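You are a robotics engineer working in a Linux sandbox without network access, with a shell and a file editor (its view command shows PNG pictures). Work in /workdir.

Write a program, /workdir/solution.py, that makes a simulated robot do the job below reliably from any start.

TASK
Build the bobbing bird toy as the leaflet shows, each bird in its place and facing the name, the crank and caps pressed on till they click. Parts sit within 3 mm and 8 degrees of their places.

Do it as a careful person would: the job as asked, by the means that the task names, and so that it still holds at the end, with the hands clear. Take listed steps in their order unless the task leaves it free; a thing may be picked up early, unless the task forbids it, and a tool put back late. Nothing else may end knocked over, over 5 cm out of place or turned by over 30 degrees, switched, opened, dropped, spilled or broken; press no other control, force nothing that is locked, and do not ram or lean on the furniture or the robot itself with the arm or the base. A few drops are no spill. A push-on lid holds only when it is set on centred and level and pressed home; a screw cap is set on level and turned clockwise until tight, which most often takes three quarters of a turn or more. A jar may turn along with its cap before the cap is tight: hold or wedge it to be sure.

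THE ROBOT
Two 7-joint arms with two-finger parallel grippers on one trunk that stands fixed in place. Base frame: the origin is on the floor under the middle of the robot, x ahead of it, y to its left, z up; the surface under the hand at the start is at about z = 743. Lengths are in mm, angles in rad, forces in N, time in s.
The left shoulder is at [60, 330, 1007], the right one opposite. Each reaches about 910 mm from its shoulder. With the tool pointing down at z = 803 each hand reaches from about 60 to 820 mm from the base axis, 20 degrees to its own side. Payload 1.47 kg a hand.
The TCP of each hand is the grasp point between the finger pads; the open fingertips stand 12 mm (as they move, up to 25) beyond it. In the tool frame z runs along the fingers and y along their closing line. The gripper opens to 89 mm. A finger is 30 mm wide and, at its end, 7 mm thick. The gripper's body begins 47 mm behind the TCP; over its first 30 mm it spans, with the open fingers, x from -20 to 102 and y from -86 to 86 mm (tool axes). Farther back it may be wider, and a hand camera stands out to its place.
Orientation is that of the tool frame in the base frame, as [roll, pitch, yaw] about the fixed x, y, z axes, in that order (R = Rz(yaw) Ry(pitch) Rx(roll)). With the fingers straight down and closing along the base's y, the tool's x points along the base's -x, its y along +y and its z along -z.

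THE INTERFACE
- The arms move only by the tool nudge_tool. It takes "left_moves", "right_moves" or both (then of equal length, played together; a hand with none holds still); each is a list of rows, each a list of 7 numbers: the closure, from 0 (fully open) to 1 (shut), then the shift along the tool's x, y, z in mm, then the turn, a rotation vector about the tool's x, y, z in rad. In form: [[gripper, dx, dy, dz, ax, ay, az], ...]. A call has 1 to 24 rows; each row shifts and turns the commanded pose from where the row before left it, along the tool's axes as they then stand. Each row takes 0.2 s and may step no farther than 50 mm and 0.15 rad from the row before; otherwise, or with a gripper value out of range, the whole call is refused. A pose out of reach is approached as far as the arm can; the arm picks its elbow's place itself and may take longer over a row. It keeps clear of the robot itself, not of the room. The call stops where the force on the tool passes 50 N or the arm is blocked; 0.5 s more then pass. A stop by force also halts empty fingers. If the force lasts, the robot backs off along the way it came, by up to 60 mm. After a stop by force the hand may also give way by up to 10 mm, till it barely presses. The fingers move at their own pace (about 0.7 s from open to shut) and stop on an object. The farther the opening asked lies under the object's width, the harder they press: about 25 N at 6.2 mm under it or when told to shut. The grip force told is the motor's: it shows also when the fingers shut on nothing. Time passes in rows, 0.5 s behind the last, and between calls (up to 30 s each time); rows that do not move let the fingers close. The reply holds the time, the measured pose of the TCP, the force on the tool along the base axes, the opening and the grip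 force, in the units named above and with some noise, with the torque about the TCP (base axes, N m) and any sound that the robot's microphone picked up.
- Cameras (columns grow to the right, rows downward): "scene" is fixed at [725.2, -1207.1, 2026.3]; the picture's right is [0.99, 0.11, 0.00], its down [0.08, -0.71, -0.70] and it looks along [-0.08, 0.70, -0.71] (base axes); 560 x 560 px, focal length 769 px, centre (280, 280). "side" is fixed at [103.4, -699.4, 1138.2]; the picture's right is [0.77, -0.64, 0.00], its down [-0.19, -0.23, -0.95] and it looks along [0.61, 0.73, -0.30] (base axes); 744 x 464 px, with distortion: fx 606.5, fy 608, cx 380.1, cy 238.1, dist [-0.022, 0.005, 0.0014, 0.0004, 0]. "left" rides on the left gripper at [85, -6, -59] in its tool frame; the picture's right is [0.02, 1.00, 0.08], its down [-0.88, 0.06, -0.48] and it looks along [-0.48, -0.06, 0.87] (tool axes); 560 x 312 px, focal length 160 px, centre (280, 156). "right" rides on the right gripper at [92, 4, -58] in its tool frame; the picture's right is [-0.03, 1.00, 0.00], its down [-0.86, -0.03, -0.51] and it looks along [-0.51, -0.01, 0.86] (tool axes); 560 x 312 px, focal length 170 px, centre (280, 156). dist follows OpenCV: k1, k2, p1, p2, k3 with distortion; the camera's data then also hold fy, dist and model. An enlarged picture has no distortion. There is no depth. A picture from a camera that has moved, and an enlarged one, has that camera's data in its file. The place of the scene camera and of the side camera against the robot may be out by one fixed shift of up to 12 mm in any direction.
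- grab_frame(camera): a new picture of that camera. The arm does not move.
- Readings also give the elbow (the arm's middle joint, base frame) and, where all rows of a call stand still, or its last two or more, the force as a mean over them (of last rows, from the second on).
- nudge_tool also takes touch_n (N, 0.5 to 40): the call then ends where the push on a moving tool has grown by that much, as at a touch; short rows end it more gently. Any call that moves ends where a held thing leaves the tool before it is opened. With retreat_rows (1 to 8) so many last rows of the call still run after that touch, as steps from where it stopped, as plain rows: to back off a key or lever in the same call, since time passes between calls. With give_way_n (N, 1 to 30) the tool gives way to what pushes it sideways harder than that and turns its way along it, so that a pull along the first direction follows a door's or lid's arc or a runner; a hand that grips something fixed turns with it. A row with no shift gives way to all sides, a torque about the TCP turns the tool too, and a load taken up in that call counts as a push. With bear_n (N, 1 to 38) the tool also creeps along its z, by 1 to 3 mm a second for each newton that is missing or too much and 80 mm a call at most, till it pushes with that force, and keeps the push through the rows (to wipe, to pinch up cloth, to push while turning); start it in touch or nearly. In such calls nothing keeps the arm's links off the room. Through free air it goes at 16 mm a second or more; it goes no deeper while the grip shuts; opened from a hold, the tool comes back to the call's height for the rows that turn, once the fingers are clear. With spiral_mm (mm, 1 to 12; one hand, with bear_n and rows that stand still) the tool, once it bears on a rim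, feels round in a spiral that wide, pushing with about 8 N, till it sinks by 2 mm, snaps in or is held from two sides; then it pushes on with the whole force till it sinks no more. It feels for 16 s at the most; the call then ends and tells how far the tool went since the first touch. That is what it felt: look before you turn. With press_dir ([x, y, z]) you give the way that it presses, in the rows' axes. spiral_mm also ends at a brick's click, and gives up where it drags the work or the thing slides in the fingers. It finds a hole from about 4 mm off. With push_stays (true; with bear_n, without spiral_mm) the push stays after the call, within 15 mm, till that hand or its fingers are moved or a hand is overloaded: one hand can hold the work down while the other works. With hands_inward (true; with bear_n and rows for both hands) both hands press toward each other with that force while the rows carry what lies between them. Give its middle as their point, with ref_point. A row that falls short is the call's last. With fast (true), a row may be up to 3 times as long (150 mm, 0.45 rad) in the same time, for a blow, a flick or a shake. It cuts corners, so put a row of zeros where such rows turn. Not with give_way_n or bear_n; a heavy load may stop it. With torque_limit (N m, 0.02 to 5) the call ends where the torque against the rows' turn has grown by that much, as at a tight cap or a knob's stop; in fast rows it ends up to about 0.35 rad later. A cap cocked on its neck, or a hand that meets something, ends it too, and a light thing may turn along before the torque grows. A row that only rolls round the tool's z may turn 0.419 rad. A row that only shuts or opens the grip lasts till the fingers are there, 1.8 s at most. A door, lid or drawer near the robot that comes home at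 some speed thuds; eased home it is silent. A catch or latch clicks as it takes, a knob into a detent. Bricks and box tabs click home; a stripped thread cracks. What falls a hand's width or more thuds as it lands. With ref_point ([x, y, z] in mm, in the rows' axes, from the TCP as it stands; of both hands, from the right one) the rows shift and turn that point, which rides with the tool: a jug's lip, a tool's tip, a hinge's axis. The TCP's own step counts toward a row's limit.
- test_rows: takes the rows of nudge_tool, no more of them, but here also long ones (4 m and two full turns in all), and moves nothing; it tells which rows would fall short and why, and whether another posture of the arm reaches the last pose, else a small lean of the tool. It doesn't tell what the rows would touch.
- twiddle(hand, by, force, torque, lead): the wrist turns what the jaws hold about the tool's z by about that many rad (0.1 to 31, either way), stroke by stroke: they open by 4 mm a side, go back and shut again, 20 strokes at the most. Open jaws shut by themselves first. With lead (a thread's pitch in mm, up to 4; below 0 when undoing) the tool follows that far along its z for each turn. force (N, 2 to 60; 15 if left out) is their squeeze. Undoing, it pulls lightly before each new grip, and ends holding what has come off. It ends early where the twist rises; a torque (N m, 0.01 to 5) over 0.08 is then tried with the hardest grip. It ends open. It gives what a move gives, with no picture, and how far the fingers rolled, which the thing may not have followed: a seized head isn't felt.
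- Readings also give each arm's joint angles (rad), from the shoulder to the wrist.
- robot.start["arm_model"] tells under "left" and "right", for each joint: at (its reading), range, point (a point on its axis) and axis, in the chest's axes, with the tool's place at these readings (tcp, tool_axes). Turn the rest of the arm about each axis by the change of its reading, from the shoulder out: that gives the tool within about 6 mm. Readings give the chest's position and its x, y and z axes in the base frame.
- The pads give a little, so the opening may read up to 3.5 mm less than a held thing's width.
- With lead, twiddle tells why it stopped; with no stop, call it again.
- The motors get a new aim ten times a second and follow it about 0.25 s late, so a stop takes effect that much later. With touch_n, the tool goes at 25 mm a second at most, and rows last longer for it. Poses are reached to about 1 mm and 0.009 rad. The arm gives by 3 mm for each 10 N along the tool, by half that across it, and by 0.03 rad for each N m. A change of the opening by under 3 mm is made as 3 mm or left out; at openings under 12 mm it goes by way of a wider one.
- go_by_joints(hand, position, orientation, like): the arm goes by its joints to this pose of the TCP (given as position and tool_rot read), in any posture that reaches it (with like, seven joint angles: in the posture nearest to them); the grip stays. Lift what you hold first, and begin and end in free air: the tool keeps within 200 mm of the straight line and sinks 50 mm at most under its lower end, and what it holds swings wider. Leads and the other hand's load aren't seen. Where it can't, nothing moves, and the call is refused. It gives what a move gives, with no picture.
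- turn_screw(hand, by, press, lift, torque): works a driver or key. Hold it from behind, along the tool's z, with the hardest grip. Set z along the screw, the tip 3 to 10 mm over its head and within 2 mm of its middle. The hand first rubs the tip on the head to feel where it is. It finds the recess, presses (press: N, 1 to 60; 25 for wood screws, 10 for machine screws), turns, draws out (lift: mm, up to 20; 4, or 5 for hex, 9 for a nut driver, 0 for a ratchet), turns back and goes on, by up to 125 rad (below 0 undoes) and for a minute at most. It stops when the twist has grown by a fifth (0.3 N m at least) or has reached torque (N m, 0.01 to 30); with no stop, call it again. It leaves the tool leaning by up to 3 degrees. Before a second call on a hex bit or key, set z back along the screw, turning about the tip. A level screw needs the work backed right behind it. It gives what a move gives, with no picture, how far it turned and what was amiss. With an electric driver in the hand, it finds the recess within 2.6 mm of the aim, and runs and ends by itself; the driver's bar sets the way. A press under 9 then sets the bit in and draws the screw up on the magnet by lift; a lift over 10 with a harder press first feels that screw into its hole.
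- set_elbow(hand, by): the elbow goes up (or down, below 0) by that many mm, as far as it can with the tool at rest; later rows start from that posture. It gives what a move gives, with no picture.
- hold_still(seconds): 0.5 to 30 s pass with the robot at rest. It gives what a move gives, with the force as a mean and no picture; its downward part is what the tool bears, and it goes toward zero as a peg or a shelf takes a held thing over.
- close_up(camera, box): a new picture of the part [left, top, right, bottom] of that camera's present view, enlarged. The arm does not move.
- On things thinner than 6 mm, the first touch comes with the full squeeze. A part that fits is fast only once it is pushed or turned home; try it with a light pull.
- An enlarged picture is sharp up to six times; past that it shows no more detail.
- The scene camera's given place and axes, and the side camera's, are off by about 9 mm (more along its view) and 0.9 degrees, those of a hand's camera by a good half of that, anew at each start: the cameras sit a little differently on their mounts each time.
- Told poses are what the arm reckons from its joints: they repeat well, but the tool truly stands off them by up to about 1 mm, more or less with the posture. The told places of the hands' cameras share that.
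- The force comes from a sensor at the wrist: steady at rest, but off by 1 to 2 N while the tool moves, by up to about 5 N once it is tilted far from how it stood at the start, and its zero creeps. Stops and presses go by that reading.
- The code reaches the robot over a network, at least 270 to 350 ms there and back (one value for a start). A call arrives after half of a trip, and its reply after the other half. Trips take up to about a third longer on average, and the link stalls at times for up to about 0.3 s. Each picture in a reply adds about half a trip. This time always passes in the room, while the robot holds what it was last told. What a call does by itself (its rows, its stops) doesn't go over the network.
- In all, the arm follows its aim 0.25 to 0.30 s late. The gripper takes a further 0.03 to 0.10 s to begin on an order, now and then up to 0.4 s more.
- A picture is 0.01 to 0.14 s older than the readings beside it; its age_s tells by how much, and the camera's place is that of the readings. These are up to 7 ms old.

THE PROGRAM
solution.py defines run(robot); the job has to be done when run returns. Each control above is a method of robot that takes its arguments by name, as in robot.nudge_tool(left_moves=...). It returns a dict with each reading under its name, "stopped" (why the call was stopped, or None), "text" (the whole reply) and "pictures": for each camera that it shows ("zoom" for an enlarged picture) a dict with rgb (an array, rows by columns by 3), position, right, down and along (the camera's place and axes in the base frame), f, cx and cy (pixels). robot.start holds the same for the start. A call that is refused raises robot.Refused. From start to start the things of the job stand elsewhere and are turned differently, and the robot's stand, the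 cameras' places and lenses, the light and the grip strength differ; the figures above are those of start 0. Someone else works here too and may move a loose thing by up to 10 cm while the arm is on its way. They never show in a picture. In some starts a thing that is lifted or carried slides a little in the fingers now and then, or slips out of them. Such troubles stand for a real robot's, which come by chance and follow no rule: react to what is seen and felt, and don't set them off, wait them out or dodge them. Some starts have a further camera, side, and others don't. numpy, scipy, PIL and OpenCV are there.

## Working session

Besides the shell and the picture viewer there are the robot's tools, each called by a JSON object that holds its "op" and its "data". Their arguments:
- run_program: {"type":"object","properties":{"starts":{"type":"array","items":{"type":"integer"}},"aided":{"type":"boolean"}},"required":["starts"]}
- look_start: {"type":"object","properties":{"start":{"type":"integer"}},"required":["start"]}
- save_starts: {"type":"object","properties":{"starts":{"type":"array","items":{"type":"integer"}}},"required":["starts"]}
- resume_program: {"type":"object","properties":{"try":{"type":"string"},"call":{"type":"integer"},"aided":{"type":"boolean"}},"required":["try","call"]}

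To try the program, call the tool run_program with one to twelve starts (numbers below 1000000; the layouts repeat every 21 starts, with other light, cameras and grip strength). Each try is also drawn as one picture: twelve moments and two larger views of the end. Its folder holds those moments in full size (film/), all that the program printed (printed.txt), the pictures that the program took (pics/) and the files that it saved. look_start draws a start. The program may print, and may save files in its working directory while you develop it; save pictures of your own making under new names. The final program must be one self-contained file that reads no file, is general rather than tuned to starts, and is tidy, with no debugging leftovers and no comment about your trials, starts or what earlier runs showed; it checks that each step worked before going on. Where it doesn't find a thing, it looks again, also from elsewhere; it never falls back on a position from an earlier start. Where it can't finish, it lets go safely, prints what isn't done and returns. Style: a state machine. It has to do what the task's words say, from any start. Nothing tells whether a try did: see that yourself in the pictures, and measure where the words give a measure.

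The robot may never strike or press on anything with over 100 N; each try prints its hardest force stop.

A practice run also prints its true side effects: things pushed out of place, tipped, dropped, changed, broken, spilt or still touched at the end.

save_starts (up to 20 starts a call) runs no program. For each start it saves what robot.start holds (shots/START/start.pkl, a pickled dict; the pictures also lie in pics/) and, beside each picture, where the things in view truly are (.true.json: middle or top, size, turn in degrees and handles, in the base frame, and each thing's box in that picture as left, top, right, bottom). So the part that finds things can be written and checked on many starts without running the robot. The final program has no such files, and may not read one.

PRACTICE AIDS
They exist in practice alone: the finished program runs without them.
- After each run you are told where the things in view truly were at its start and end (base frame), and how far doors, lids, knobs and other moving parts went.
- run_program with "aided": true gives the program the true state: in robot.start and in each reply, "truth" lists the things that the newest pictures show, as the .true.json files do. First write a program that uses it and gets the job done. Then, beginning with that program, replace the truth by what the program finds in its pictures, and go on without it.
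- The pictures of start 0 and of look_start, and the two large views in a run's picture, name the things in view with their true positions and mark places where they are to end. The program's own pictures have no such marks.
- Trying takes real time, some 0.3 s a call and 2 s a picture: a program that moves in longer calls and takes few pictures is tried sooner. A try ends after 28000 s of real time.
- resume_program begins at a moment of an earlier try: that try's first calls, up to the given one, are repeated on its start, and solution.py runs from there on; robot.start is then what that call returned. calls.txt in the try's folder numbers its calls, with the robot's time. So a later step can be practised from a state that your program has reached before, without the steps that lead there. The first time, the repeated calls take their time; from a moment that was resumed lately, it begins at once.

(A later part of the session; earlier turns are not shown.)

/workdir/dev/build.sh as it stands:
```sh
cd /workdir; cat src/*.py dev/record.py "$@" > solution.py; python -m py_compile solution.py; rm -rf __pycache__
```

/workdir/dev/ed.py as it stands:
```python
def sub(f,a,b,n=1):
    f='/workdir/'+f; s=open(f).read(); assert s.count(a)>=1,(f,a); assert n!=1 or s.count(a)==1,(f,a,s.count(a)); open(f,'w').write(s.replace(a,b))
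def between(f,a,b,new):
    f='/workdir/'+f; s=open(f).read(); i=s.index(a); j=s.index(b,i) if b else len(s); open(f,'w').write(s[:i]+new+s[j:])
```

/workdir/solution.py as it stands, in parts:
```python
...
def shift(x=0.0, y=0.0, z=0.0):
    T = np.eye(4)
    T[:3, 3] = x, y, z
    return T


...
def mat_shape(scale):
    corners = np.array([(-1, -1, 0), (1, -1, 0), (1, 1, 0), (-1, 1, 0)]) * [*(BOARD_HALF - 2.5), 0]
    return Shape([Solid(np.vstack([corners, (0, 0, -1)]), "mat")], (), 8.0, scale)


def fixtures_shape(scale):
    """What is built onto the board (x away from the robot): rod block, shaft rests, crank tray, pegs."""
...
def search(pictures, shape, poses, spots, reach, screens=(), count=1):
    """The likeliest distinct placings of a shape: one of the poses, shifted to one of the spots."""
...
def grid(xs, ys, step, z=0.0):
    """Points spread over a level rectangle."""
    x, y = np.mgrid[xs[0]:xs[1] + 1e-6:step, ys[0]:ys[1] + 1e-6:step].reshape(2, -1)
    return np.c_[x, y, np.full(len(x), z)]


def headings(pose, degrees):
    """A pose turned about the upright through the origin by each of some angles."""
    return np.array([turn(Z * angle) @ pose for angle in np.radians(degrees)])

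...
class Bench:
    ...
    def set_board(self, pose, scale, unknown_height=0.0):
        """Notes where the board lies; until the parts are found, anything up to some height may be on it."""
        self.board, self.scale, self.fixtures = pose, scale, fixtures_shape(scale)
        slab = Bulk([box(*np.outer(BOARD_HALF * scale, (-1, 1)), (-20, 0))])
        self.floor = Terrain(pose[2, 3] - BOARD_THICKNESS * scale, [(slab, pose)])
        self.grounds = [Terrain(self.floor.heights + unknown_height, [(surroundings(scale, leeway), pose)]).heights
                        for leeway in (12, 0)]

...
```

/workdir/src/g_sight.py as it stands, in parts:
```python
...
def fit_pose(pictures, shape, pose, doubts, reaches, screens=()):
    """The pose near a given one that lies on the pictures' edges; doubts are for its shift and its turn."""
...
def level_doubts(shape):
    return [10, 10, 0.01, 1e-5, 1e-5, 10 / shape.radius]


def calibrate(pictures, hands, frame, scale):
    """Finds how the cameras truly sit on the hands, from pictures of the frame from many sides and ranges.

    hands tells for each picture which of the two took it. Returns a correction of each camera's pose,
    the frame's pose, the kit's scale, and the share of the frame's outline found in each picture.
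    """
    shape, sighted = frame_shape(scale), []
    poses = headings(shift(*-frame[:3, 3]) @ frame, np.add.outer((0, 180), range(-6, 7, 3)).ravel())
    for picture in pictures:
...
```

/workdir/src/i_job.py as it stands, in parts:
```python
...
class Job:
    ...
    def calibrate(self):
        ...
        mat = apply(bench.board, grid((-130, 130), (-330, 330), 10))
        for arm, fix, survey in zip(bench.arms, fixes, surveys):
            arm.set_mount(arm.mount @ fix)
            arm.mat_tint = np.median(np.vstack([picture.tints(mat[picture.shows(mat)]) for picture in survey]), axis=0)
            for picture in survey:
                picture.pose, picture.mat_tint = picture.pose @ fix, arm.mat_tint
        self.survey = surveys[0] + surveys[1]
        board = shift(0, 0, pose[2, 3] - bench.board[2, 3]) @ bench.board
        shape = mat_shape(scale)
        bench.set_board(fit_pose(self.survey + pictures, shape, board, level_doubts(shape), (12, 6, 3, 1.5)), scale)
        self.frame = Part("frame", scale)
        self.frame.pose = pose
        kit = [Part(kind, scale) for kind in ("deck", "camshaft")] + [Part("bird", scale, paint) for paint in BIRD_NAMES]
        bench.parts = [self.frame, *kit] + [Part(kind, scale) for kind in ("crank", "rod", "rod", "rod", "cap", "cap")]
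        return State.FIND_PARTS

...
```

View /workdir/v/q.png

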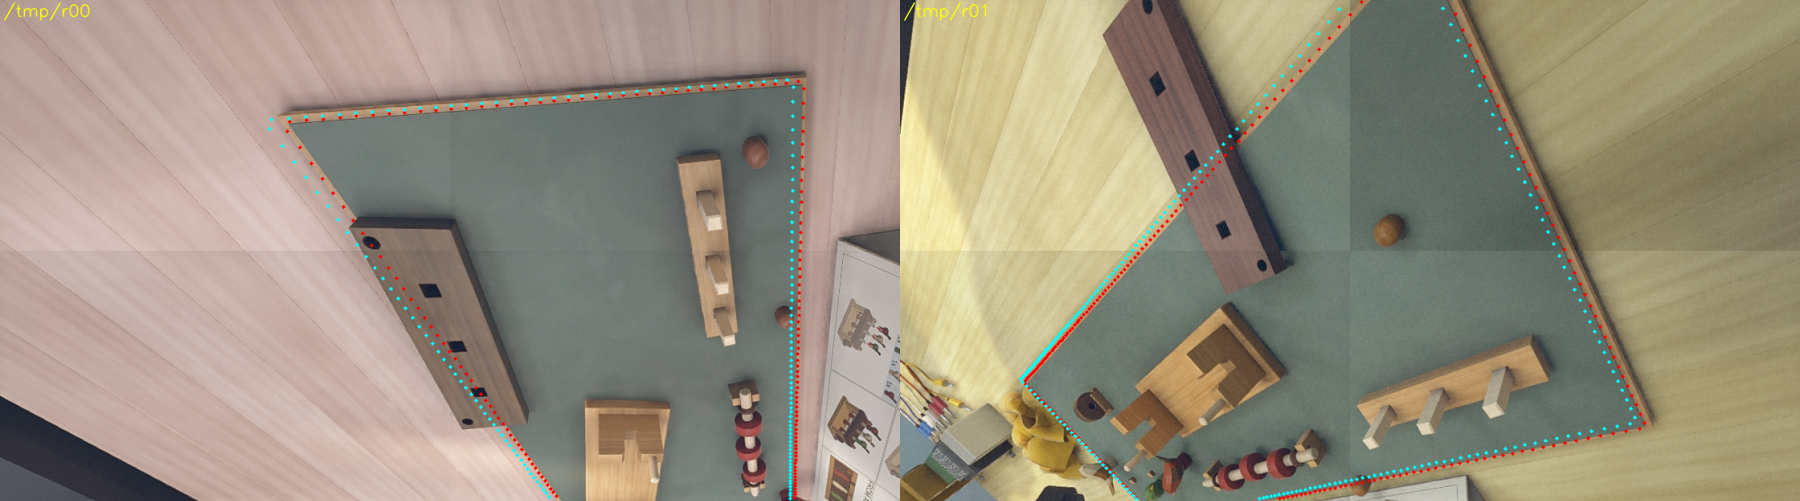

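```bash
cd /workdir && cat > /tmp/e1.py <<'E'
exec(open('/workdir/dev/ed.py').read())
sub('src/i_job.py','''        shape = mat_shape(scale)
        bench.set_board(fit_pose(self.survey + pictures, shape, board, level_doubts(shape), (12, 6, 3, 1.5)), scale)
''','''        bench.set_board(refine_board(self.survey + pictures, board, scale), scale)
''')
sub('src/g_sight.py','''def calibrate(pictures, hands''','''def refine_board(pictures, pose, scale):
    """The board's exact pose: by the outline of its mat, and then by what is built onto it."""
    mat, fixtures = mat_shape(scale), fixtures_shape(scale)
    pose = fit_pose(pictures, mat, pose, level_doubts(mat), (12, 6, 3, 1.5))
    turns, spots = headings(shift(*-pose[:3, 3]) @ pose, (-1, 0, 1)), pose[:3, 3] + grid((-16, 16), (-16, 16), 2)
    for _, rough in search(pictures, fixtures, turns, spots, 2):
        pose = fit_pose(pictures, fixtures, rough, level_doubts(fixtures), (3, 2, 1))
    return pose


def calibrate(pictures, hands''')
E
python /tmp/e1.py; sh dev/build.sh; tail -qn1 runs/014_*/printed.txt runs/016_*/printed.txt; free -m; grep -c gremlin solution.py
```

```text
sim 700 s, real 1080 s, cpu 127 s, calls 393, peak 324 MB
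sim 712 s, real 1078 s, cpu 142 s, calls 404, peak 330 MB
sim 564 s, real 875 s, cpu 95 s, calls 326, peak 263 MB
sim 571 s, real 898 s, cpu 92 s, calls 317, peak 276 MB
sim 568 s, real 883 s, cpu 84 s, calls 320, peak 273 MB
sim 374 s, real 561 s, cpu 93 s, calls 189, peak 258 MB
sim 585 s, real 874 s, cpu 93 s, calls 314, peak 269 MB
sim 574 s, real 863 s, cpu 88 s, calls 321, peak 278 MB
sim 1068 s, real 1395 s, cpu 161 s, calls 546, peak 288 MB
sim 1175 s, real 1414 s, cpu 156 s, calls 604, peak 284 MB
sim 984 s, real 1258 s, cpu 127 s, calls 506, peak 299 MB
sim 834 s, real 1068 s, cpu 114 s, calls 444, peak 299 MB
sim 966 s, real 1246 s, cpu 148 s, calls 514, peak 293 MB
sim 1226 s, real 1470 s, cpu 176 s, calls 648, peak 286 MB
sim 953 s, real 1258 s, cpu 125 s, calls 521, peak 288 MB
sim 752 s, real 962 s, cpu 146 s, calls 441, peak 299 MB
               total        used        free      shared  buff/cache   available
Mem:            3984         377        2556          13        1293        3607
Swap:              0           0           0
0
```

{"op": "run_program", "data": {"starts": [84,88,89,91,94,95,97,99,100]}}

```text
start 84: the program ran to its end; ended at 716 s after 380 calls; force stops 0; side effects: none; picture: runs/017_start84/film.png
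truly, at the start (base frame, mm): toy frame middle [616.0, -107.0, 803.0], turned 90.0 degrees; camshaft middle [755.0, -81.0, 778.0], turned 176.0 degrees; guide deck middle [535.0, 124.0, 763.0], turned -136.0 degrees; push rod middle [762.0, 205.0, 783.0], turned 79.0 degrees; whittled bird middle [608.0, -396.0, 778.0], turned 91.0 degrees; push rod middle [734.0, 162.0, 783.0], turned 8.0 degrees; whittled bird middle [730.0, -225.0, 778.0], turned -49.0 degrees; push rod middle [731.0, 120.0, 783.0], turned -117.0 degrees; whittled bird middle [741.0, -288.0, 778.0], turned 88.0 degrees; acorn cap middle [764.0, 287.0, 751.0], turned -1.0 degrees; acorn cap middle [637.0, 88.0, 764.0], turned 161.0 degrees; crank disc middle [586.0, -270.0, 773.0], turned -4.0 degrees; bobbing bird toy project board middle [670.0, -71.0, 761.0], turned -94.0 degrees
truly, at the end (base frame, mm): toy frame middle [614.0, -105.0, 803.0], turned 90.0 degrees; camshaft middle [614.0, -102.0, 799.0], turned 0.0 degrees; guide deck middle [614.0, -105.0, 832.0], turned 90.0 degrees; push rod middle [614.0, -105.0, 841.0], turned 90.0 degrees; whittled bird middle [614.0, -153.0, 887.0], turned 90.0 degrees; push rod middle [614.0, -153.0, 845.0], turned 0.0 degrees; whittled bird middle [611.0, -105.0, 883.0], turned 90.0 degrees; push rod middle [614.0, -58.0, 840.0], turned -90.0 degrees; whittled bird middle [613.0, -58.0, 882.0], turned 90.0 degrees; acorn cap middle [595.0, -24.0, 850.0], turned 151.0 degrees; acorn cap middle [595.0, -186.0, 850.0], turned 134.0 degrees; crank disc middle [614.0, 1.0, 798.0], turned -180.0 degrees; duster middle [553.0, -506.0, 762.0], its own corners [[640.0, -515.0, 743.0], [522.0, -568.0, 743.0], [559.0, -458.0, 743.0], [617.0, -497.0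, 781.0]], 18% lying open; yellow plug middle [364.0, -667.0, 750.0], turned -84.0 degrees
The toy is built.
sim 716 s, real 1059 s, cpu 112 s, calls 380, peak 282 MB

start 88: the program ran to its end; ended at 591 s after 319 calls; force stops 0; side effects: none; picture: runs/017_start88/film.png
truly, at the start (base frame, mm): toy frame middle [550.0, -47.0, 797.0], turned -91.0 degrees; camshaft middle [692.0, -74.0, 772.0], turned -180.0 degrees; guide deck middle [459.0, -5.0, 756.0], turned 80.0 degrees; push rod middle [676.0, 220.0, 777.0], turned 84.0 degrees; whittled bird middle [753.0, -347.0, 772.0], turned -49.0 degrees; push rod middle [677.0, 171.0, 777.0], turned 175.0 degrees; whittled bird middle [571.0, -334.0, 772.0], turned 58.0 degrees; push rod middle [648.0, 128.0, 777.0], turned -164.0 degrees; whittled bird middle [683.0, -232.0, 772.0], turned 115.0 degrees; acorn cap middle [740.0, 186.0, 757.0], turned 104.0 degrees; acorn cap middle [636.0, -31.0, 757.0], turned -35.0 degrees; crank disc middle [534.0, -281.0, 767.0], turned 0.0 degrees; bobbing bird toy project board middle [604.0, -70.0, 754.0], turned -90.0 degrees; duster middle [528.0, -513.0, 755.0], its own corners [[615.0, -515.0, 736.0], [502.0, -577.0, 736.0], [530.0, -464.0, 736.0], [591.0, -499.0, 773.0]], 18% lying open
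truly, at the end (base frame, mm): toy frame middle [549.0, -49.0, 797.0], turned -92.0 degrees; camshaft middle [549.0, -52.0, 793.0], turned 178.0 degrees; guide deck middle [550.0, -49.0, 827.0], turned -92.0 degrees; push rod middle [550.0, -49.0, 836.0], turned 88.0 degrees; whittled bird middle [555.0, 0.0, 884.0], turned -92.0 degrees; push rod middle [548.0, -98.0, 836.0], turned 178.0 degrees; whittled bird middle [554.0, -49.0, 879.0], turned -92.0 degrees; push rod middle [552.0, 0.0, 841.0], turned 178.0 degrees; whittled bird middle [549.0, -98.0, 879.0], turned -92.0 degrees; acorn cap middle [566.0, -133.0, 846.0], turned 68.0 degrees; crank disc middle [545.0, -158.0, 792.0], turned -2.0 degrees; duster middle [528.0, -513.0, 755.0], its own corners [[615.0, -515.0, 736.0], [502.0, -577.0, 736.0], [530.0, -464.0, 736.0], [591.0, -499.0, 773.0]], 18% lying open
The toy is built.
sim 591 s, real 845 s, cpu 90 s, calls 319, peak 289 MB

start 89: the program ran to its end; ended at 577 s after 315 calls; force stops 0; side effects: none; picture: runs/017_start89/film.png
truly, at the start (base frame, mm): toy frame middle [588.0, -88.0, 802.0], turned -97.0 degrees; camshaft middle [721.0, -81.0, 776.0], turned 179.0 degrees; guide deck middle [482.0, 144.0, 760.0], turned -78.0 degrees; push rod middle [691.0, 223.0, 781.0], turned -164.0 degrees; whittled bird middle [769.0, -318.0, 776.0], turned -164.0 degrees; push rod middle [711.0, 168.0, 781.0], turned 95.0 degrees; whittled bird middle [651.0, -382.0, 776.0], turned -42.0 degrees; push rod middle [710.0, 118.0, 781.0], turned 89.0 degrees; whittled bird middle [653.0, -265.0, 776.0], turned 54.0 degrees; acorn cap middle [650.0, 226.0, 761.0], turned -28.0 degrees; acorn cap middle [785.0, -11.0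, 761.0], turned 157.0 degrees; crank disc middle [555.0, -287.0, 771.0], turned -1.0 degrees; duster middle [544.0, -515.0, 759.0], its own corners [[631.0, -520.0, 740.0], [517.0, -579.0, 740.0], [547.0, -467.0, 740.0], [609.0, -504.0, 776.0]], 18% lying open; bobbing bird toy project board middle [631.0, -75.0, 758.0], turned -91.0 degrees
truly, at the end (base frame, mm): toy frame middle [587.0, -88.0, 802.0], turned -97.0 degrees; camshaft middle [587.0, -91.0, 798.0], turned 173.0 degrees; guide deck middle [587.0, -89.0, 832.0], turned -97.0 degrees; push rod middle [592.0, -39.0, 846.0], turned 173.0 degrees; whittled bird middle [593.0, -39.0, 890.0], turned -97.0 degrees; push rod middle [581.0, -138.0, 841.0], turned 83.0 degrees; whittled bird middle [591.0, -90.0, 885.0], turned -97.0 degrees; push rod middle [587.0, -89.0, 841.0], turned 83.0 degrees; whittled bird middle [582.0, -139.0, 885.0], turned -97.0 degrees; acorn cap middle [616.0, -6.0, 851.0], turned -40.0 degrees; acorn cap middle [597.0, -175.0, 851.0], turned 158.0 degrees; crank disc middle [574.0, -198.0, 797.0], turned -7.0 degrees; duster middle [544.0, -515.0, 759.0], its own corners [[631.0, -520.0, 740.0], [517.0, -579.0, 740.0], [547.0, -467.0, 740.0], [609.0, -504.0, 776.0]], 18% lying open
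The toy is built.
sim 577 s, real 887 s, cpu 96 s, calls 315, peak 286 MB

start 91: the program ran to its end; ended at 551 s after 307 calls; force stops 0; side effects: none; picture: runs/017_start91/film.png
truly, at the start (base frame, mm): toy frame middle [646.0, 24.0, 805.0], turned -91.0 degrees; camshaft middle [788.0, 65.0, 776.0], turned 39.0 degrees; guide deck middle [545.0, 260.0, 765.0], turned -95.0 degrees; push rod middle [727.0, 324.0, 785.0], turned 166.0 degrees; whittled bird middle [814.0, -171.0, 780.0], turned -108.0 degrees; push rod middle [752.0, 285.0, 785.0], turned 95.0 degrees; whittled bird middle [718.0, -112.0, 780.0], turned 24.0 degrees; push rod middle [756.0, 235.0, 785.0], turned 95.0 degrees; whittled bird middle [699.0, -245.0, 780.0], turned 162.0 degrees; acorn cap middle [717.0, 413.0, 753.0], turned 179.0 degrees; acorn cap middle [811.0, 263.0, 765.0], turned 143.0 degrees; crank disc middle [647.0, -179.0, 775.0], turned 5.0 degrees; yellow lead middle [420.0, -668.0, 747.0]; yellow plug middle [508.0, -634.0, 751.0], turned -85.0 degrees; yellow plug middle [513.0, -687.0, 751.0], turned -85.0 degrees; duster middle [660.0, -409.0, 763.0], its own corners [[747.0, -405.0, 744.0], [639.0, -475.0, 744.0], [657.0, -361.0, 744.0], [722.0, -390.0, 782.0]], 17% lying open
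truly, at the end (base frame, mm): toy frame middle [646.0, 25.0, 805.0], turned -91.0 degrees; camshaft middle [646.0, 22.0, 802.0], turned 178.0 degrees; guide deck middle [646.0, 26.0, 835.0], turned -91.0 degrees; push rod middle [647.0, 75.0, 849.0], turned 89.0 degrees; whittled bird middle [648.0, 74.0, 892.0], turned -91.0 degrees; push rod middle [646.0, 26.0, 845.0], turned 89.0 degrees; whittled bird middle [648.0, 26.0, 888.0], turned -91.0 degrees; push rod middle [645.0, -23.0, 845.0], turned 89.0 degrees; whittled bird middle [646.0, -23.0, 888.0], turned -91.0 degrees; acorn cap middle [667.0, 109.0, 854.0], turned 177.0 degrees; acorn cap middle [664.0, -59.0, 854.0], turned 116.0 degrees; crank disc middle [644.0, -84.0, 801.0], turned -1.0 degrees; duster middle [660.0, -409.0, 763.0], its own corners [[747.0, -405.0, 744.0], [639.0, -475.0, 744.0], [657.0, -361.0, 744.0], [722.0, -390.0, 782.0]], 17% lying open
The toy is built.
sim 551 s, real 845 s, cpu 99 s, calls 307, peak 275 MB

start 94: the program ran to its end; ended at 656 s after 349 calls; force stops 0; side effects: none; picture: runs/017_start94/film.png
truly, at the start (base frame, mm): toy frame middle [638.0, 150.0, 797.0], turned -67.0 degrees; camshaft middle [755.0, 175.0, 772.0], turned -170.0 degrees; guide deck middle [517.0, 218.0, 757.0], turned 82.0 degrees; push rod middle [689.0, 461.0, 777.0], turned -167.0 degrees; whittled bird middle [776.0, -160.0, 772.0], turned 9.0 degrees; push rod middle [676.0, 409.0, 777.0], turned -91.0 degrees; whittled bird middle [731.0, -100.0, 772.0], turned 143.0 degrees; push rod middle [706.0, 365.0, 777.0], turned -168.0 degrees; whittled bird middle [818.0, 10.0, 772.0], turned 55.0 degrees; acorn cap middle [702.0, 518.0, 757.0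], turned 6.0 degrees; acorn cap middle [752.0, 365.0, 757.0], turned -53.0 degrees; crank disc middle [634.0, -56.0, 767.0], turned 10.0 degrees; bobbing bird toy project board middle [667.0, 163.0, 755.0], turned -80.0 degrees; duster middle [668.0, -286.0, 755.0], its own corners [[754.0, -273.0, 736.0], [654.0, -353.0, 736.0], [661.0, -238.0, 736.0], [728.0, -261.0, 774.0]], 18% lying open
truly, at the end (base frame, mm): toy frame middle [637.0, 144.0, 797.0], turned -67.0 degrees; camshaft middle [639.0, 141.0, 793.0], turned -157.0 degrees; guide deck middle [638.0, 144.0, 827.0], turned -67.0 degrees; push rod middle [638.0, 144.0, 836.0], turned -157.0 degrees; whittled bird middle [618.0, 189.0, 884.0], turned -67.0 degrees; push rod middle [657.0, 98.0, 836.0], turned -67.0 degrees; whittled bird middle [641.0, 145.0, 879.0], turned -65.0 degrees; push rod middle [618.0, 189.0, 841.0], turned -157.0 degrees; whittled bird middle [659.0, 99.0, 879.0], turned -67.0 degrees; acorn cap middle [623.0, 228.0, 846.0], turned -17.0 degrees; acorn cap middle [688.0, 75.0, 846.0], turned -77.0 degrees; crank disc middle [680.0, 44.0, 793.0], turned 23.0 degrees; duster middle [668.0, -286.0, 754.0], its own corners [[756.0, -275.0, 736.0], [654.0, -353.0, 736.0], [661.0, -238.0, 736.0], [729.0, -262.0, 772.0]], 18% lying open; yellow plug middle [538.0, -522.0, 743.0], turned -80.0 degrees
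The toy is built.
sim 656 s, real 1022 s, cpu 95 s, calls 349, peak 284 MB

start 95: the program ran to its end; ended at 687 s after 350 calls; force stops 0; side effects: none; picture: runs/017_start95/film.png
truly, at the start (base frame, mm): toy frame middle [610.0, -123.0, 803.0], turned 74.0 degrees; camshaft middle [733.0, -48.0, 777.0], turned 3.0 degrees; guide deck middle [509.0, 143.0, 762.0], turned 40.0 degrees; push rod middle [701.0, 243.0, 783.0], turned -173.0 degrees; whittled bird middle [772.0, -348.0, 778.0], turned 151.0 degrees; push rod middle [704.0, 194.0, 783.0], turned 7.0 degrees; whittled bird middle [778.0, -285.0, 778.0], turned -85.0 degrees; push rod middle [707.0, 145.0, 783.0], turned -173.0 degrees; whittled bird middle [735.0, -209.0, 778.0], turned -121.0 degrees; acorn cap middle [700.0, 328.0, 750.0], turned -141.0 degrees; acorn cap middle [658.0, 90.0, 763.0], turned 175.0 degrees; crank disc middle [588.0, -263.0, 773.0], turned 3.0 degrees; bobbing bird toy project board middle [645.0, -50.0, 760.0], turned -87.0 degrees
truly, at the end (base frame, mm): toy frame middle [605.0, -119.0, 803.0], turned 72.0 degrees; camshaft middle [606.0, -116.0, 799.0], turned -19.0 degrees; guide deck middle [606.0, -119.0, 833.0], turned 72.0 degrees; push rod middle [621.0, -73.0, 842.0], turned -108.0 degrees; whittled bird middle [590.0, -166.0, 889.0], turned 72.0 degrees; push rod middle [605.0, -119.0, 842.0], turned 72.0 degrees; whittled bird middle [603.0, -118.0, 885.0], turned 71.0 degrees; push rod middle [591.0, -166.0, 846.0], turned -108.0 degrees; whittled bird middle [621.0, -73.0, 885.0], turned 71.0 degrees; acorn cap middle [613.0, -34.0, 851.0], turned 119.0 degrees; acorn cap middle [560.0, -192.0, 851.0], turned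 153.0 degrees; crank disc middle [639.0, -16.0, 798.0], turned 162.0 degrees; duster middle [594.0, -496.0, 760.0], its own corners [[683.0, -495.0, 742.0], [572.0, -561.0, 742.0], [593.0, -447.0, 742.0], [658.0, -479.0, 777.0]], 18% lying open
The toy is built.
sim 686 s, real 993 s, cpu 115 s, calls 350, peak 284 MB

start 97: the program ran to its end; ended at 574 s after 324 calls; force stops 0; side effects: none; picture: runs/017_start97/film.png
truly, at the start (base frame, mm): toy frame middle [642.0, -2.0, 798.0], turned -86.0 degrees; camshaft middle [762.0, -10.0, 773.0], turned 173.0 degrees; guide deck middle [551.0, 274.0, 758.0], turned 5.0 degrees; push rod middle [759.0, 280.0, 778.0], turned 66.0 degrees; whittled bird middle [743.0, -333.0, 774.0], turned -113.0 degrees; push rod middle [775.0, 227.0, 778.0], turned -4.0 degrees; whittled bird middle [627.0, -313.0, 774.0], turned 84.0 degrees; push rod middle [770.0, 180.0, 778.0], turned 175.0 degrees; whittled bird middle [629.0, -148.0, 774.0], turned 89.0 degrees; acorn cap middle [731.0, 296.0, 759.0], turned -41.0 degrees; acorn cap middle [737.0, 146.0, 759.0], turned 160.0 degrees; crank disc middle [586.0, -191.0, 769.0], turned -7.0 degrees; bobbing bird toy project board middle [677.0, 4.0, 756.0], turned -97.0 degrees; duster middle [543.0, -433.0, 758.0], its own corners [[630.0, -446.0, 739.0], [510.0, -493.0, 739.0], [551.0, -385.0, 739.0], [608.0, -427.0, 776.0]], 18% lying open
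truly, at the end (base frame, mm): toy frame middle [642.0, -4.0, 798.0], turned -86.0 degrees; camshaft middle [642.0, -8.0, 794.0], turned -176.0 degrees; guide deck middle [642.0, -5.0, 827.0], turned -86.0 degrees; push rod middle [638.0, 43.0, 840.0], turned 4.0 degrees; whittled bird middle [640.0, 43.0, 882.0], turned -86.0 degrees; push rod middle [643.0, -4.0, 836.0], turned 4.0 degrees; whittled bird middle [646.0, -4.0, 877.0], turned -86.0 degrees; push rod middle [645.0, -52.0, 836.0], turned -176.0 degrees; whittled bird middle [647.0, -52.0, 877.0], turned -86.0 degrees; acorn cap middle [655.0, 78.0, 845.0], turned -53.0 degrees; acorn cap middle [667.0, -84.0, 845.0], turned 85.0 degrees; crank disc middle [650.0, -110.0, 793.0], turned 4.0 degrees; duster middle [543.0, -433.0, 758.0], its own corners [[630.0, -446.0, 739.0], [510.0, -493.0, 739.0], [551.0, -385.0, 739.0], [608.0, -427.0, 776.0]], 18% lying open
The toy is built.
sim 574 s, real 856 s, cpu 105 s, calls 324, peak 279 MB

start 99: the program ran to its end; ended at 666 s after 364 calls; force stops 0; side effects: none; picture: runs/017_start99/film.png
truly, at the start (base frame, mm): toy frame middle [597.0, -4.0, 795.0], turned -91.0 degrees; camshaft middle [730.0, -25.0, 771.0], turned -2.0 degrees; guide deck middle [501.0, 182.0, 756.0], turned -145.0 degrees; push rod middle [699.0, 260.0, 776.0], turned -157.0 degrees; whittled bird middle [772.0, -356.0, 771.0], turned 80.0 degrees; push rod middle [742.0, 192.0, 776.0], turned -176.0 degrees; whittled bird middle [721.0, -264.0, 771.0], turned 123.0 degrees; push rod middle [722.0, 165.0, 776.0], turned 92.0 degrees; whittled bird middle [742.0, -206.0, 771.0], turned -87.0 degrees; acorn cap middle [638.0, 206.0, 757.0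], turned 92.0 degrees; acorn cap middle [758.0, -107.0, 757.0], turned 91.0 degrees; crank disc middle [571.0, -220.0, 766.0], turned -2.0 degrees; duster middle [555.0, -458.0, 755.0], its own corners [[641.0, -464.0, 736.0], [527.0, -521.0, 736.0], [558.0, -410.0, 736.0], [618.0, -446.0, 774.0]], 18% lying open; bobbing bird toy project board middle [645.0, -18.0, 754.0], turned -92.0 degrees
truly, at the end (base frame, mm): toy frame middle [597.0, -5.0, 795.0], turned -92.0 degrees; camshaft middle [597.0, -8.0, 792.0], turned -1.0 degrees; guide deck middle [597.0, -6.0, 824.0], turned -92.0 degrees; push rod middle [599.0, 42.0, 837.0], turned 178.0 degrees; whittled bird middle [603.0, 42.0, 879.0], turned -92.0 degrees; push rod middle [596.0, -53.0, 833.0], turned 178.0 degrees; whittled bird middle [602.0, -6.0, 874.0], turned -92.0 degrees; push rod middle [598.0, -5.0, 833.0], turned 88.0 degrees; whittled bird middle [598.0, -54.0, 875.0], turned -92.0 degrees; acorn cap middle [618.0, 75.0, 842.0], turned 83.0 degrees; acorn cap middle [614.0, -86.0, 842.0], turned 90.0 degrees; crank disc middle [594.0, -111.0, 791.0], turned 176.0 degrees; duster middle [555.0, -458.0, 755.0], its own corners [[641.0, -464.0, 736.0], [527.0, -521.0, 736.0], [558.0, -410.0, 736.0], [618.0, -446.0, 774.0]], 18% lying open
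red bird: it can't be put there as it now sits in the fingers
The toy is built.
sim 666 s, real 978 s, cpu 92 s, calls 364, peak 285 MB

start 100: the program ran to its end; ended at 663 s after 379 calls; force stops 0; side effects: none; picture: runs/017_start100/film.png
truly, at the start (base frame, mm): toy frame middle [617.0, 52.0, 794.0], turned -90.0 degrees; camshaft middle [732.0, 29.0, 768.0], turned 176.0 degrees; guide deck middle [488.0, 229.0, 751.0], turned -14.0 degrees; push rod middle [738.0, 328.0, 773.0], turned -179.0 degrees; whittled bird middle [688.0, -102.0, 768.0], turned 49.0 degrees; push rod middle [735.0, 278.0, 773.0], turned -10.0 degrees; whittled bird middle [638.0, -279.0, 768.0], turned -82.0 degrees; push rod middle [731.0, 229.0, 773.0], turned -91.0 degrees; whittled bird middle [704.0, -187.0, 768.0], turned -158.0 degrees; acorn cap middle [611.0, 315.0, 753.0], turned -170.0 degrees; acorn cap middle [804.0, 134.0, 753.0], turned -2.0 degrees; crank disc middle [556.0, -169.0, 763.0], turned -4.0 degrees; bobbing bird toy project board middle [642.0, 40.0, 750.0], turned -94.0 degrees; duster middle [534.0, -396.0, 750.0], its own corners [[620.0, -405.0, 732.0], [503.0, -458.0, 732.0], [539.0, -348.0, 732.0], [599.0, -387.0, 767.0]], 17% lying open
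truly, at the end (base frame, mm): toy frame middle [617.0, 50.0, 794.0], turned -89.0 degrees; camshaft middle [617.0, 47.0, 790.0], turned 2.0 degrees; guide deck middle [617.0, 50.0, 824.0], turned -89.0 degrees; push rod middle [617.0, 50.0, 833.0], turned -179.0 degrees; whittled bird middle [621.0, 100.0, 882.0], turned -89.0 degrees; push rod middle [617.0, 100.0, 838.0], turned 1.0 degrees; whittled bird middle [622.0, 50.0, 877.0], turned -89.0 degrees; push rod middle [617.0, 1.0, 833.0], turned -180.0 degrees; whittled bird middle [619.0, 1.0, 877.0], turned -90.0 degrees; acorn cap middle [636.0, 135.0, 843.0], turned 171.0 degrees; acorn cap middle [638.0, -35.0, 843.0], turned -10.0 degrees; crank disc middle [618.0, -61.0, 789.0], turned 1.0 degrees; duster middle [534.0, -396.0, 750.0], its own corners [[621.0, -407.0, 732.0], [503.0, -458.0, 732.0], [539.0, -348.0, 732.0], [599.0, -388.0, 766.0]], 17% lying open; yellow plug middle [330.0, -589.0, 738.0], turned -33.0 degrees
cap: the fingers didn't close on it as they should
The toy is built.
sim 663 s, real 928 s, cpu 100 s, calls 379, peak 297 MB
```

```bash
cd /workdir && grep -H "final\|TROUBLE" runs/017_*/log.txt | cut -c6-200; ls runs/017_start88 | grep -v "^s[0-9]"; ls runs/017_start88/film
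```

```text
017_start100/log.txt:[157] TROUBLE the fingers didn't close on it as they should
017_start100/log.txt:[376] final red bird [0.84 0.94 0.54] [-1.26  0.1   0.12]
017_start100/log.txt:[376] final white bird [0.72 1.03 0.6 ] [-2.23 -0.58  0.18]
017_start100/log.txt:[376] final green bird [-0.21 -0.65  0.64] [ 0.86  0.09 -0.04]
017_start84/log.txt:[377] final red bird [-0.12 -1.84 -0.11] [ 2.24 -0.25  0.05]
017_start84/log.txt:[377] final white bird [-0.5  -0.25  0.56] [-0.38 -0.03  0.05]
017_start84/log.txt:[377] final green bird [-0.51 -1.36  0.34] [ 1.87 -0.36  0.  ]
017_start88/log.txt:[316] final red bird [ 0.15  1.04 -0.09] [-1.21 -0.11 -0.48]
017_start88/log.txt:[316] final white bird [0.37 1.04 0.24] [-2.23 -0.08 -0.  ]
017_start88/log.txt:[316] final green bird [ 0.1  -0.71  0.28] [ 0.68  0.07 -0.43]
017_start89/log.txt:[312] final red bird [-0.12 -1.48 -0.61] [ 1.68 -0.34  0.  ]
017_start89/log.txt:[312] final white bird [0.31 0.14 0.19] [-1.28 -0.17 -0.12]
017_start89/log.txt:[312] final green bird [ 0.03 -0.81 -0.34] [ 1.43 -0.34 -0.06]
017_start91/log.txt:[304] final red bird [ 0.58 -0.88  0.7 ] [ 1.63 -0.27  0.19]
017_start91/log.txt:[304] final white bird [-0.14 -0.4   0.96] [ 0.65 -0.14 -0.17]
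017_start91/log.txt:[304] final green bird [-0.12 -0.75  0.66] [ 0.75 -0.22 -0.18]
017_start94/log.txt:[346] final red bird [-0.04 -1.52 -0.07] [ 2.23 -0.46 -0.46]
017_start94/log.txt:[346] final white bird [0.14 0.72 0.68] [-0.47 -0.28  1.96]
017_start94/log.txt:[346] final green bird [ 0.47 -0.39  0.31] [-0.19 -0.21 -0.19]
017_start95/log.txt:[347] final red bird [ 0.05 -1.81 -0.17] [ 1.91 -0.12  0.08]
017_start95/log.txt:[347] final white bird [0.31 0.5  0.55] [-0.79 -0.18 -0.2 ]
017_start95/log.txt:[347] final green bird [-0.02 -1.28 -0.02] [ 1.99 -0.   -0.1 ]
017_start97/log.txt:[321] final red bird [-0.9  -0.78 -0.35] [ 1.28 -0.33  0.14]
017_start97/log.txt:[321] final white bird [-0.75  1.43  0.06] [-2.   -0.42  0.17]
017_start97/log.txt:[321] final green bird [-0.49 -0.14  0.02] [ 0.87 -0.58 -0.02]
017_start99/log.txt:[262] TROUBLE it can't be put there as it now sits in the fingers
017_start99/log.txt:[361] final red bird [0.06 0.52 1.05] [-1.4  -0.15  0.1 ]
017_start99/log.txt:[361] final white bird [-0.06  0.69  1.24] [-2.07 -0.15  0.16]
017_start99/log.txt:[361] final green bird [ 0.12 -0.5   1.43] [ 0.25 -0.27  0.19]
calls.pkl
calls.txt
film
film.png
log.txt
pics
printed.txt
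rec.pkl
solution.py
00_0s.png
01_28s.png
02_50s.png
03_75s.png
04_131s.png
05_165s.png
06_205s.png
07_262s.png
08_326s.png
09_404s.png
10_499s.png
11_591s.png
```

View /workdir/runs/017_start88/film.png

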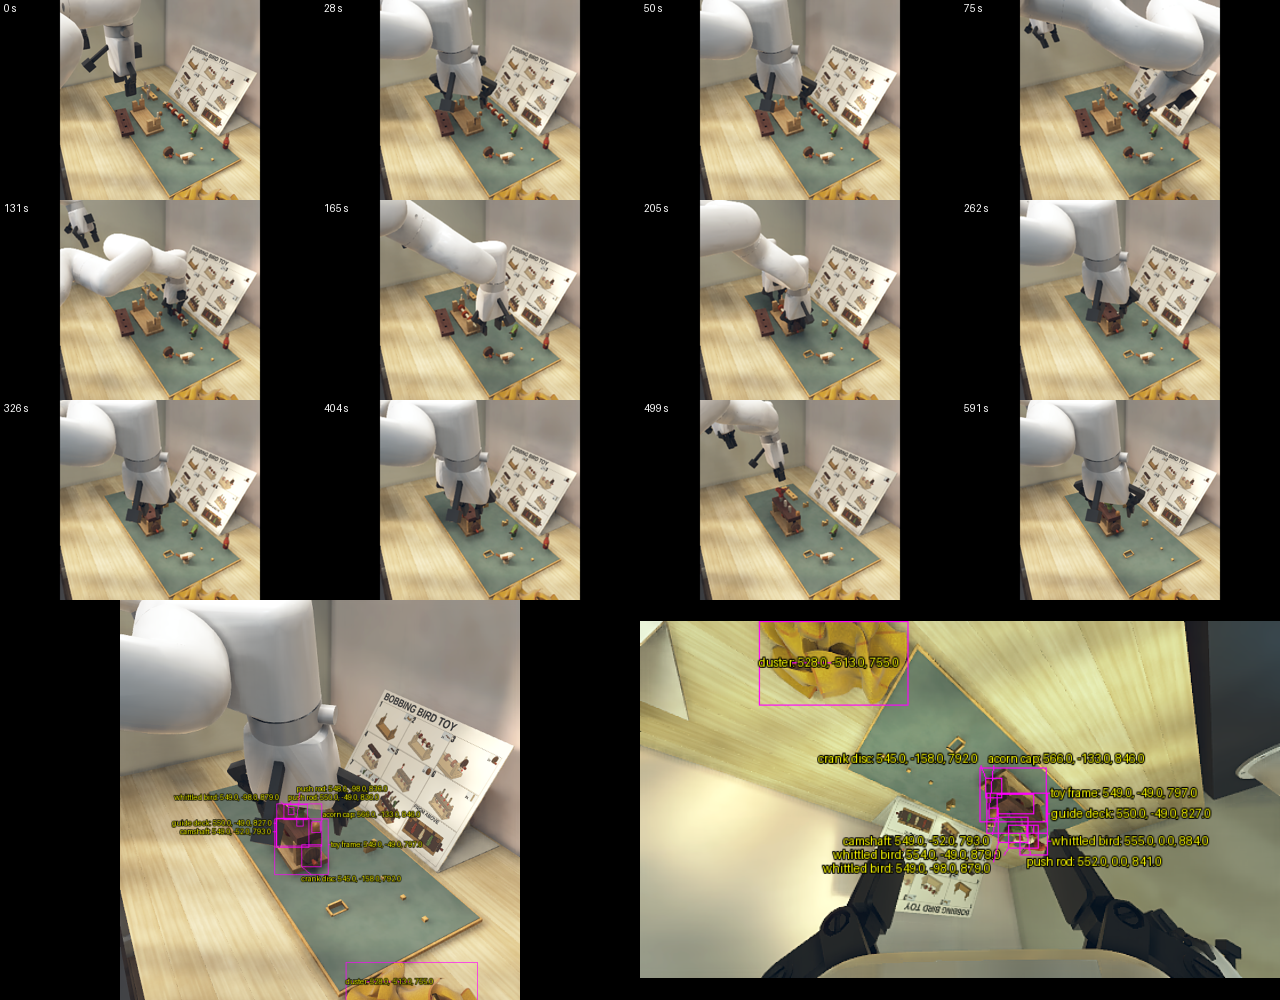

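```bash
cd /workdir && grep -B22 -A40 "TROUBLE" runs/017_start99/log.txt | cut -c1-190; echo ------; grep -B14 -A50 "TROUBLE" runs/017_start100/log.txt | cut -c1-190
```

```text
[249] == RELEASE
  [250] 464s nudge l [593.7, -54.3, 868.3] F[0.3, 0.0, 0.8] gap 9.7  
  [251] 465s nudge l [593.7, -54.2, 868.2] F[0.2, 0.1, 0.1] gap 19.4  
  [252] 468s nudge l [593.9, -54.6, 938.4] F[-0.3, 0.0, 0.5] gap 19.4  
[253] refit frame 0.92 [-0.09 -0.47 -0.14] [0.22 0.32 0.07]
[254] refit rod 0.99 [-0.84 -0.03 -1.08] [-0.02 -0.27 -0.78]
[254] check rod [-0.63 -0.09  0.04]
[254] == PLAN
[254] == PLAN
[254] hold red bird 1.79 False right [  -0.17   -0.97    0.17    0.14   -0.2    -0.97  773.16 -353.8   789.35] False
[254] == APPROACH
  [255] 473s go_by l [430.0, 310.4, 1048.6] F[0.8, -0.3, 0.5] gap 19.4  
  [256] 474s nudge r [429.8, -328.8, 1048.2] F[-0.7, -0.8, 0.0] gap 32.8  
  [257] 478s go_by r [774.1, -349.3, 858.8] F[-0.7, -0.6, -0.3] gap 32.8  
[258] refit red bird 0.92 [ 1.22 -0.54 -0.  ] [-0.   -0.   -0.07]
[258] == GRASP
  [259] 482s nudge r [774.6, -354.0, 789.3] F[-0.6, -0.4, 0.1] gap 32.8 {'touch_n': 5} 
[259] grasp [-0.15  0.37 -0.01]
  [260] 484s nudge r [774.5, -353.7, 789.4] F[-1.0, -0.4, -0.1] gap 22.3  
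  [261] 486s nudge r [774.4, -353.9, 858.6] F[-0.7, -0.5, -0.3] gap 22.3  
[262] in hand red bird 0.88 0.05 [-0.7   0.25 -1.2 ] [-13.44   0.02  -2.33] SLID
[262] == CARRY
[262] TROUBLE it can't be put there as it now sits in the fingers
[262] == RECOVER
  [263] 488s nudge l [430.2, 310.0, 1048.4] F[0.2, -0.4, 0.2] gap 19.4  
  [264] 490s nudge r [775.0, -353.4, 907.7] F[-0.7, -0.7, -0.3] gap 22.0  
  [265] 494s go_by r [429.9, -329.1, 1048.1] F[-0.5, -0.6, 0.0] gap 22.0  
  [266] 495s nudge l [430.1, 310.0, 1048.6] F[-0.1, -0.2, 0.3] gap 88.9  
  [267] 500s go_by l [647.5, 69.1, 978.8] F[0.4, -0.8, -0.2] gap 88.9  
  [270] 503s go_by l [573.7, 1.4, 1004.3] F[-0.2, -1.0, 0.3] gap 88.9  
  [273] 507s go_by l [555.0, -72.9, 988.5] F[-0.3, 0.2, 0.3] gap 88.9  
[275] refit frame 0.88 [-0.1   0.62  0.  ] [0.   0.   0.19]
  [276] 515s go_by l [430.1, 310.0, 1048.0] F[-0.3, -0.5, -0.1] gap 88.9  
  [277] 518s go_by r [616.1, -291.1, 859.4] F[-0.8, -0.6, -0.3] gap 22.0  
  [278] 523s nudge r [616.2, -290.0, 787.6] F[-0.7, -1.0, 0.7] gap 22.0 {'touch_n': 4} {'stopped': 'stopped in row 19 (right hand): the force on the tool changed by as much as was asked; the
  [279] 524s nudge r [616.3, -290.0, 787.6] F[-0.7, -0.8, 0.5] gap 22.0  
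  [280] 526s nudge r [616.3, -290.0, 787.6] F[-0.6, -0.7, 0.2] gap 32.0  
  [281] 529s nudge r [616.2, -289.3, 857.7] F[-0.6, -0.7, -0.2] gap 32.0  
  [282] 530s nudge r [616.0, -289.2, 856.7] F[-0.8, -0.5, -0.3] gap 88.6  
  [283] 532s go_by r [530.6, -199.7, 992.5] F[-0.5, -1.0, -0.2] gap 88.6  
  [286] 536s go_by r [626.8, -325.6, 1021.4] F[-0.8, -0.9, -0.2] gap 88.6  
  [289] 538s go_by r [640.4, -251.9, 1017.1] F[-0.4, 0.0, 0.0] gap 88.6  
[291] refit frame 0.9 [-0.68  1.83 -0.  ] [0.   0.   0.15]
[291] refit red bird 0.89 [ 0.52 -0.36  0.29] [-0.32 -0.32 -0.3 ]
[291] refit white bird 0.93 [-0.11 -0.71  0.09] [ 0.15 -0.07  0.33]
[291] refit green bird 0.87 [-0.29 -0.5  -0.32] [ 0.11  0.62 -0.14]
[291] == PLAN
[291] hold red bird 0.22 False right [  -0.96    0.27   -0.01    0.     -0.     -1.    616.88 -291.92  789.87] False
[291] == APPROACH
  [292] 542s nudge r [641.0, -252.8, 1017.2] F[-0.5, -0.8, -0.5] gap 32.4  
  [293] 546s go_by r [616.6, -292.5, 859.1] F[-0.1, -0.7, -0.2] gap 32.4  
[294] refit red bird 0.95 [-0.33 -0.33 -0.  ] [-0.   -0.    0.14]
[294] == GRASP
  [295] 550s nudge r [617.2, -292.1, 789.3] F[-0.3, -0.9, 0.0] gap 32.4 {'touch_n': 5} 
[295] grasp [ 0.32  0.58 -0.57]
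  [296] 552s nudge r [617.2, -292.6, 789.4] F[-0.5, -0.7, -0.1] gap 22.0  
  [297] 554s nudge r [617.7, -292.2, 859.7] F[-0.2, -1.2, -0.6] gap 22.0  
[298] in hand red bird 0.94 -0.01 [-1.21  0.3   0.85] [-0.3  -0.26 -0.34] SLID
[298] == CARRY
[298] vantage [30.  0. 30.]
  [299] 561s go_by r [626.3, 41.5, 956.9] F[-0.4, -0.6, -0.2] gap 22.0  
[299] == LINE_UP
[300] in hand red bird 0.87 -0.01 [-0.07 -0.06  0.09] [ 0.19 -0.08 -0.  ] 
------
[150] check cap [ 0.31 -0.32  0.05]
[150] == PLAN
[150] == PLAN
[150] hold cap 1.91 False left [  0.09   1.     0.     0.5   -0.04  -0.87 800.03 135.26 773.6 ] False
[150] == APPROACH
  [151] 287s nudge l [638.6, 137.7, 931.3] F[-0.3, 0.3, -0.3] gap 27.5  
  [152] 289s go_by l [800.0, 134.7, 863.4] F[-0.7, 0.4, -1.0] gap 27.5  
  [153] 290s nudge l [800.1, 135.5, 843.4] F[-0.3, 0.0, -0.4] gap 27.5 {'touch_n': 10} 
[154] refit cap 0.99 [-0.79  0.13 -0.  ] [-0. -0. -0.]
[154] == GRASP
  [155] 295s nudge l [799.5, 135.3, 774.0] F[-1.3, 0.4, 1.0] gap 27.5 {'touch_n': 5} 
[155] grasp [0.43 0.07 0.21]
  [156] 297s nudge l [799.6, 135.5, 773.4] F[-0.5, 1.1, 0.7] gap 0.0  
  [157] 298s nudge l [799.4, 135.1, 774.0] F[-0.8, -0.7, 1.1] gap 27.5  
[157] TROUBLE the fingers didn't close on it as they should
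[157] == RECOVER
  [158] 301s nudge l [799.9, 135.0, 824.0] F[-0.3, 0.6, -0.6] gap 27.9  
  [159] 302s nudge r [430.3, -300.8, 1043.5] F[0.5, -0.1, -0.5] gap 50.4  
  [160] 304s nudge l [800.0, 135.0, 824.1] F[-0.3, 0.6, -0.6] gap 88.4  
  [161] 305s nudge l [800.3, 134.7, 863.5] F[-0.6, 0.7, -0.9] gap 88.4  
  [162] 309s go_by l [679.7, 156.3, 975.0] F[-1.4, 0.6, -0.4] gap 88.4  
  [165] 312s go_by l [750.2, 221.2, 985.7] F[-0.5, 1.1, -0.4] gap 88.4  
  [168] 316s go_by l [694.5, -2.1, 940.0] F[-0.5, 0.0, -0.8] gap 88.4  
[170] refit frame 0.87 [-0.1  1.5 -0. ] [0.  0.  0.1]
[170] refit red bird 0.82 [ 0.43  2.87 -0.  ] [-0.   -0.   -0.77]
[170] refit green bird 0.56 [ 0.38  3.6  -0.  ] [0.   0.   0.83]
[170] refit rod 0.83 [0.18 1.3  0.63] [ 1.02 -0.43 -0.13]
[170] refit rod 0.87 [ 0.12 -0.55  2.27] [ 0.67 -0.26  0.51]
[170] refit cap 0.1 [-2.2  -0.42 -2.6 ] [-1.07 -5.64  8.86]
[170] found cap 0.97 [766.77 170.4  753.17] [1.   0.03 0.  ] [-0. -0.  1.]
  [171] 320s nudge l [694.1, -2.3, 940.2] F[-0.5, 0.0, -0.6] gap 88.4  
  [172] 323s go_by l [499.4, 58.5, 935.9] F[-0.3, 0.3, -0.4] gap 88.4  
  [179] 328s go_by l [662.1, 216.1, 1015.9] F[-0.7, 0.6, -0.1] gap 88.4  
  [184] 335s go_by l [502.9, 299.6, 970.2] F[-0.6, 0.7, -0.4] gap 88.4  
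  [191] 343s go_by l [429.8, 339.6, 1043.1] F[-0.4, 0.5, -0.3] gap 88.4  
  [192] 345s nudge r [430.5, -301.4, 1043.4] F[0.6, 0.2, -0.4] gap 88.8  
  [193] 348s go_by r [588.6, -105.0, 1020.8] F[0.5, 0.2, -0.1] gap 88.8  
  [200] 355s go_by r [618.1, -252.3, 1008.5] F[0.4, -0.2, -0.5] gap 88.8  
  [207] 361s go_by r [465.2, -290.3, 959.3] F[0.6, -0.2, -1.0] gap 88.8  
[213] found green bird 0.9 [ 704.2 -188.5  768.4] [-0.92 -0.38  0.  ] [ 0. -0.  1.]
[213] == PLAN
[213] hold cap 0.48 False left [ -0.23  -0.97  -0.     0.17  -0.04  -0.98 763.37 171.2  770.76] False
[213] == APPROACH
  [214] 374s go_by r [430.1, -300.5, 1043.9] F[0.5, 0.2, -0.7] gap 88.8  
  [215] 375s nudge l [429.9, 339.5, 1043.1] F[-0.6, 0.7, -0.6] gap 27.5  
  [216] 379s go_by l [763.3, 170.7, 840.6] F[-0.4, 0.6, -0.2] gap 27.5  
[217] refit cap 1.0 [-0.64 -0.64  0.  ] [ 0. -0.  0.]
[217] == GRASP
  [218] 384s nudge l [762.8, 170.7, 771.9] F[-1.4, 1.1, 1.6] gap 27.5 {'touch_n': 5} 
[218] grasp [-0.23  0.15  1.12]
  [219] 385s nudge l [763.1, 171.1, 772.1] F[-0.5, 1.2, 2.2] gap 18.1  
  [220] 387s nudge l [762.0, 170.6, 841.2] F[-0.3, 0.5, -0.2] gap 18.1  
[221] in hand cap 0.96 0.14 [ 0.1  -0.5  -0.12] [ 0.34  0.52 -0.04] 
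[221] == CARRY
[221] vantage [30. 30.  0.]
  [222] 390s go_by l [663.8, -2.0, 892.4] F[-0.9, 0.5, -0.2] gap 18.1  
[222] == LINE_UP
[223] in hand cap 0.96 0.14 [ 0.16 -0.5  -0.26] [ 0.09  0.86 -0.04] 
[224] refit frame 0.93 [ 1.07 -1.16  0.75] [ 0.1   0.27 -0.01]
[225] host [-0.38  0.02  0.  ]
[225] == INSERT
  [226] 395s nudge l [635.6, -33.1, 893.3] F[-0.4, 0.6, -0.5] gap 18.1 {'touch_n': 8} 
  [227] 396s nudge l [635.5, -32.8, 875.9] F[-0.6, 0.6, 0.0] gap 18.1  
[227] settle [-0.11  0.02 -0.  ] [ 2.51  5.31 -1.82]
  [228] 398s nudge l [636.2, -32.7, 863.3] F[-1.9, 2.1, 3.6] gap 18.1 {'touch_n': 5} 
```

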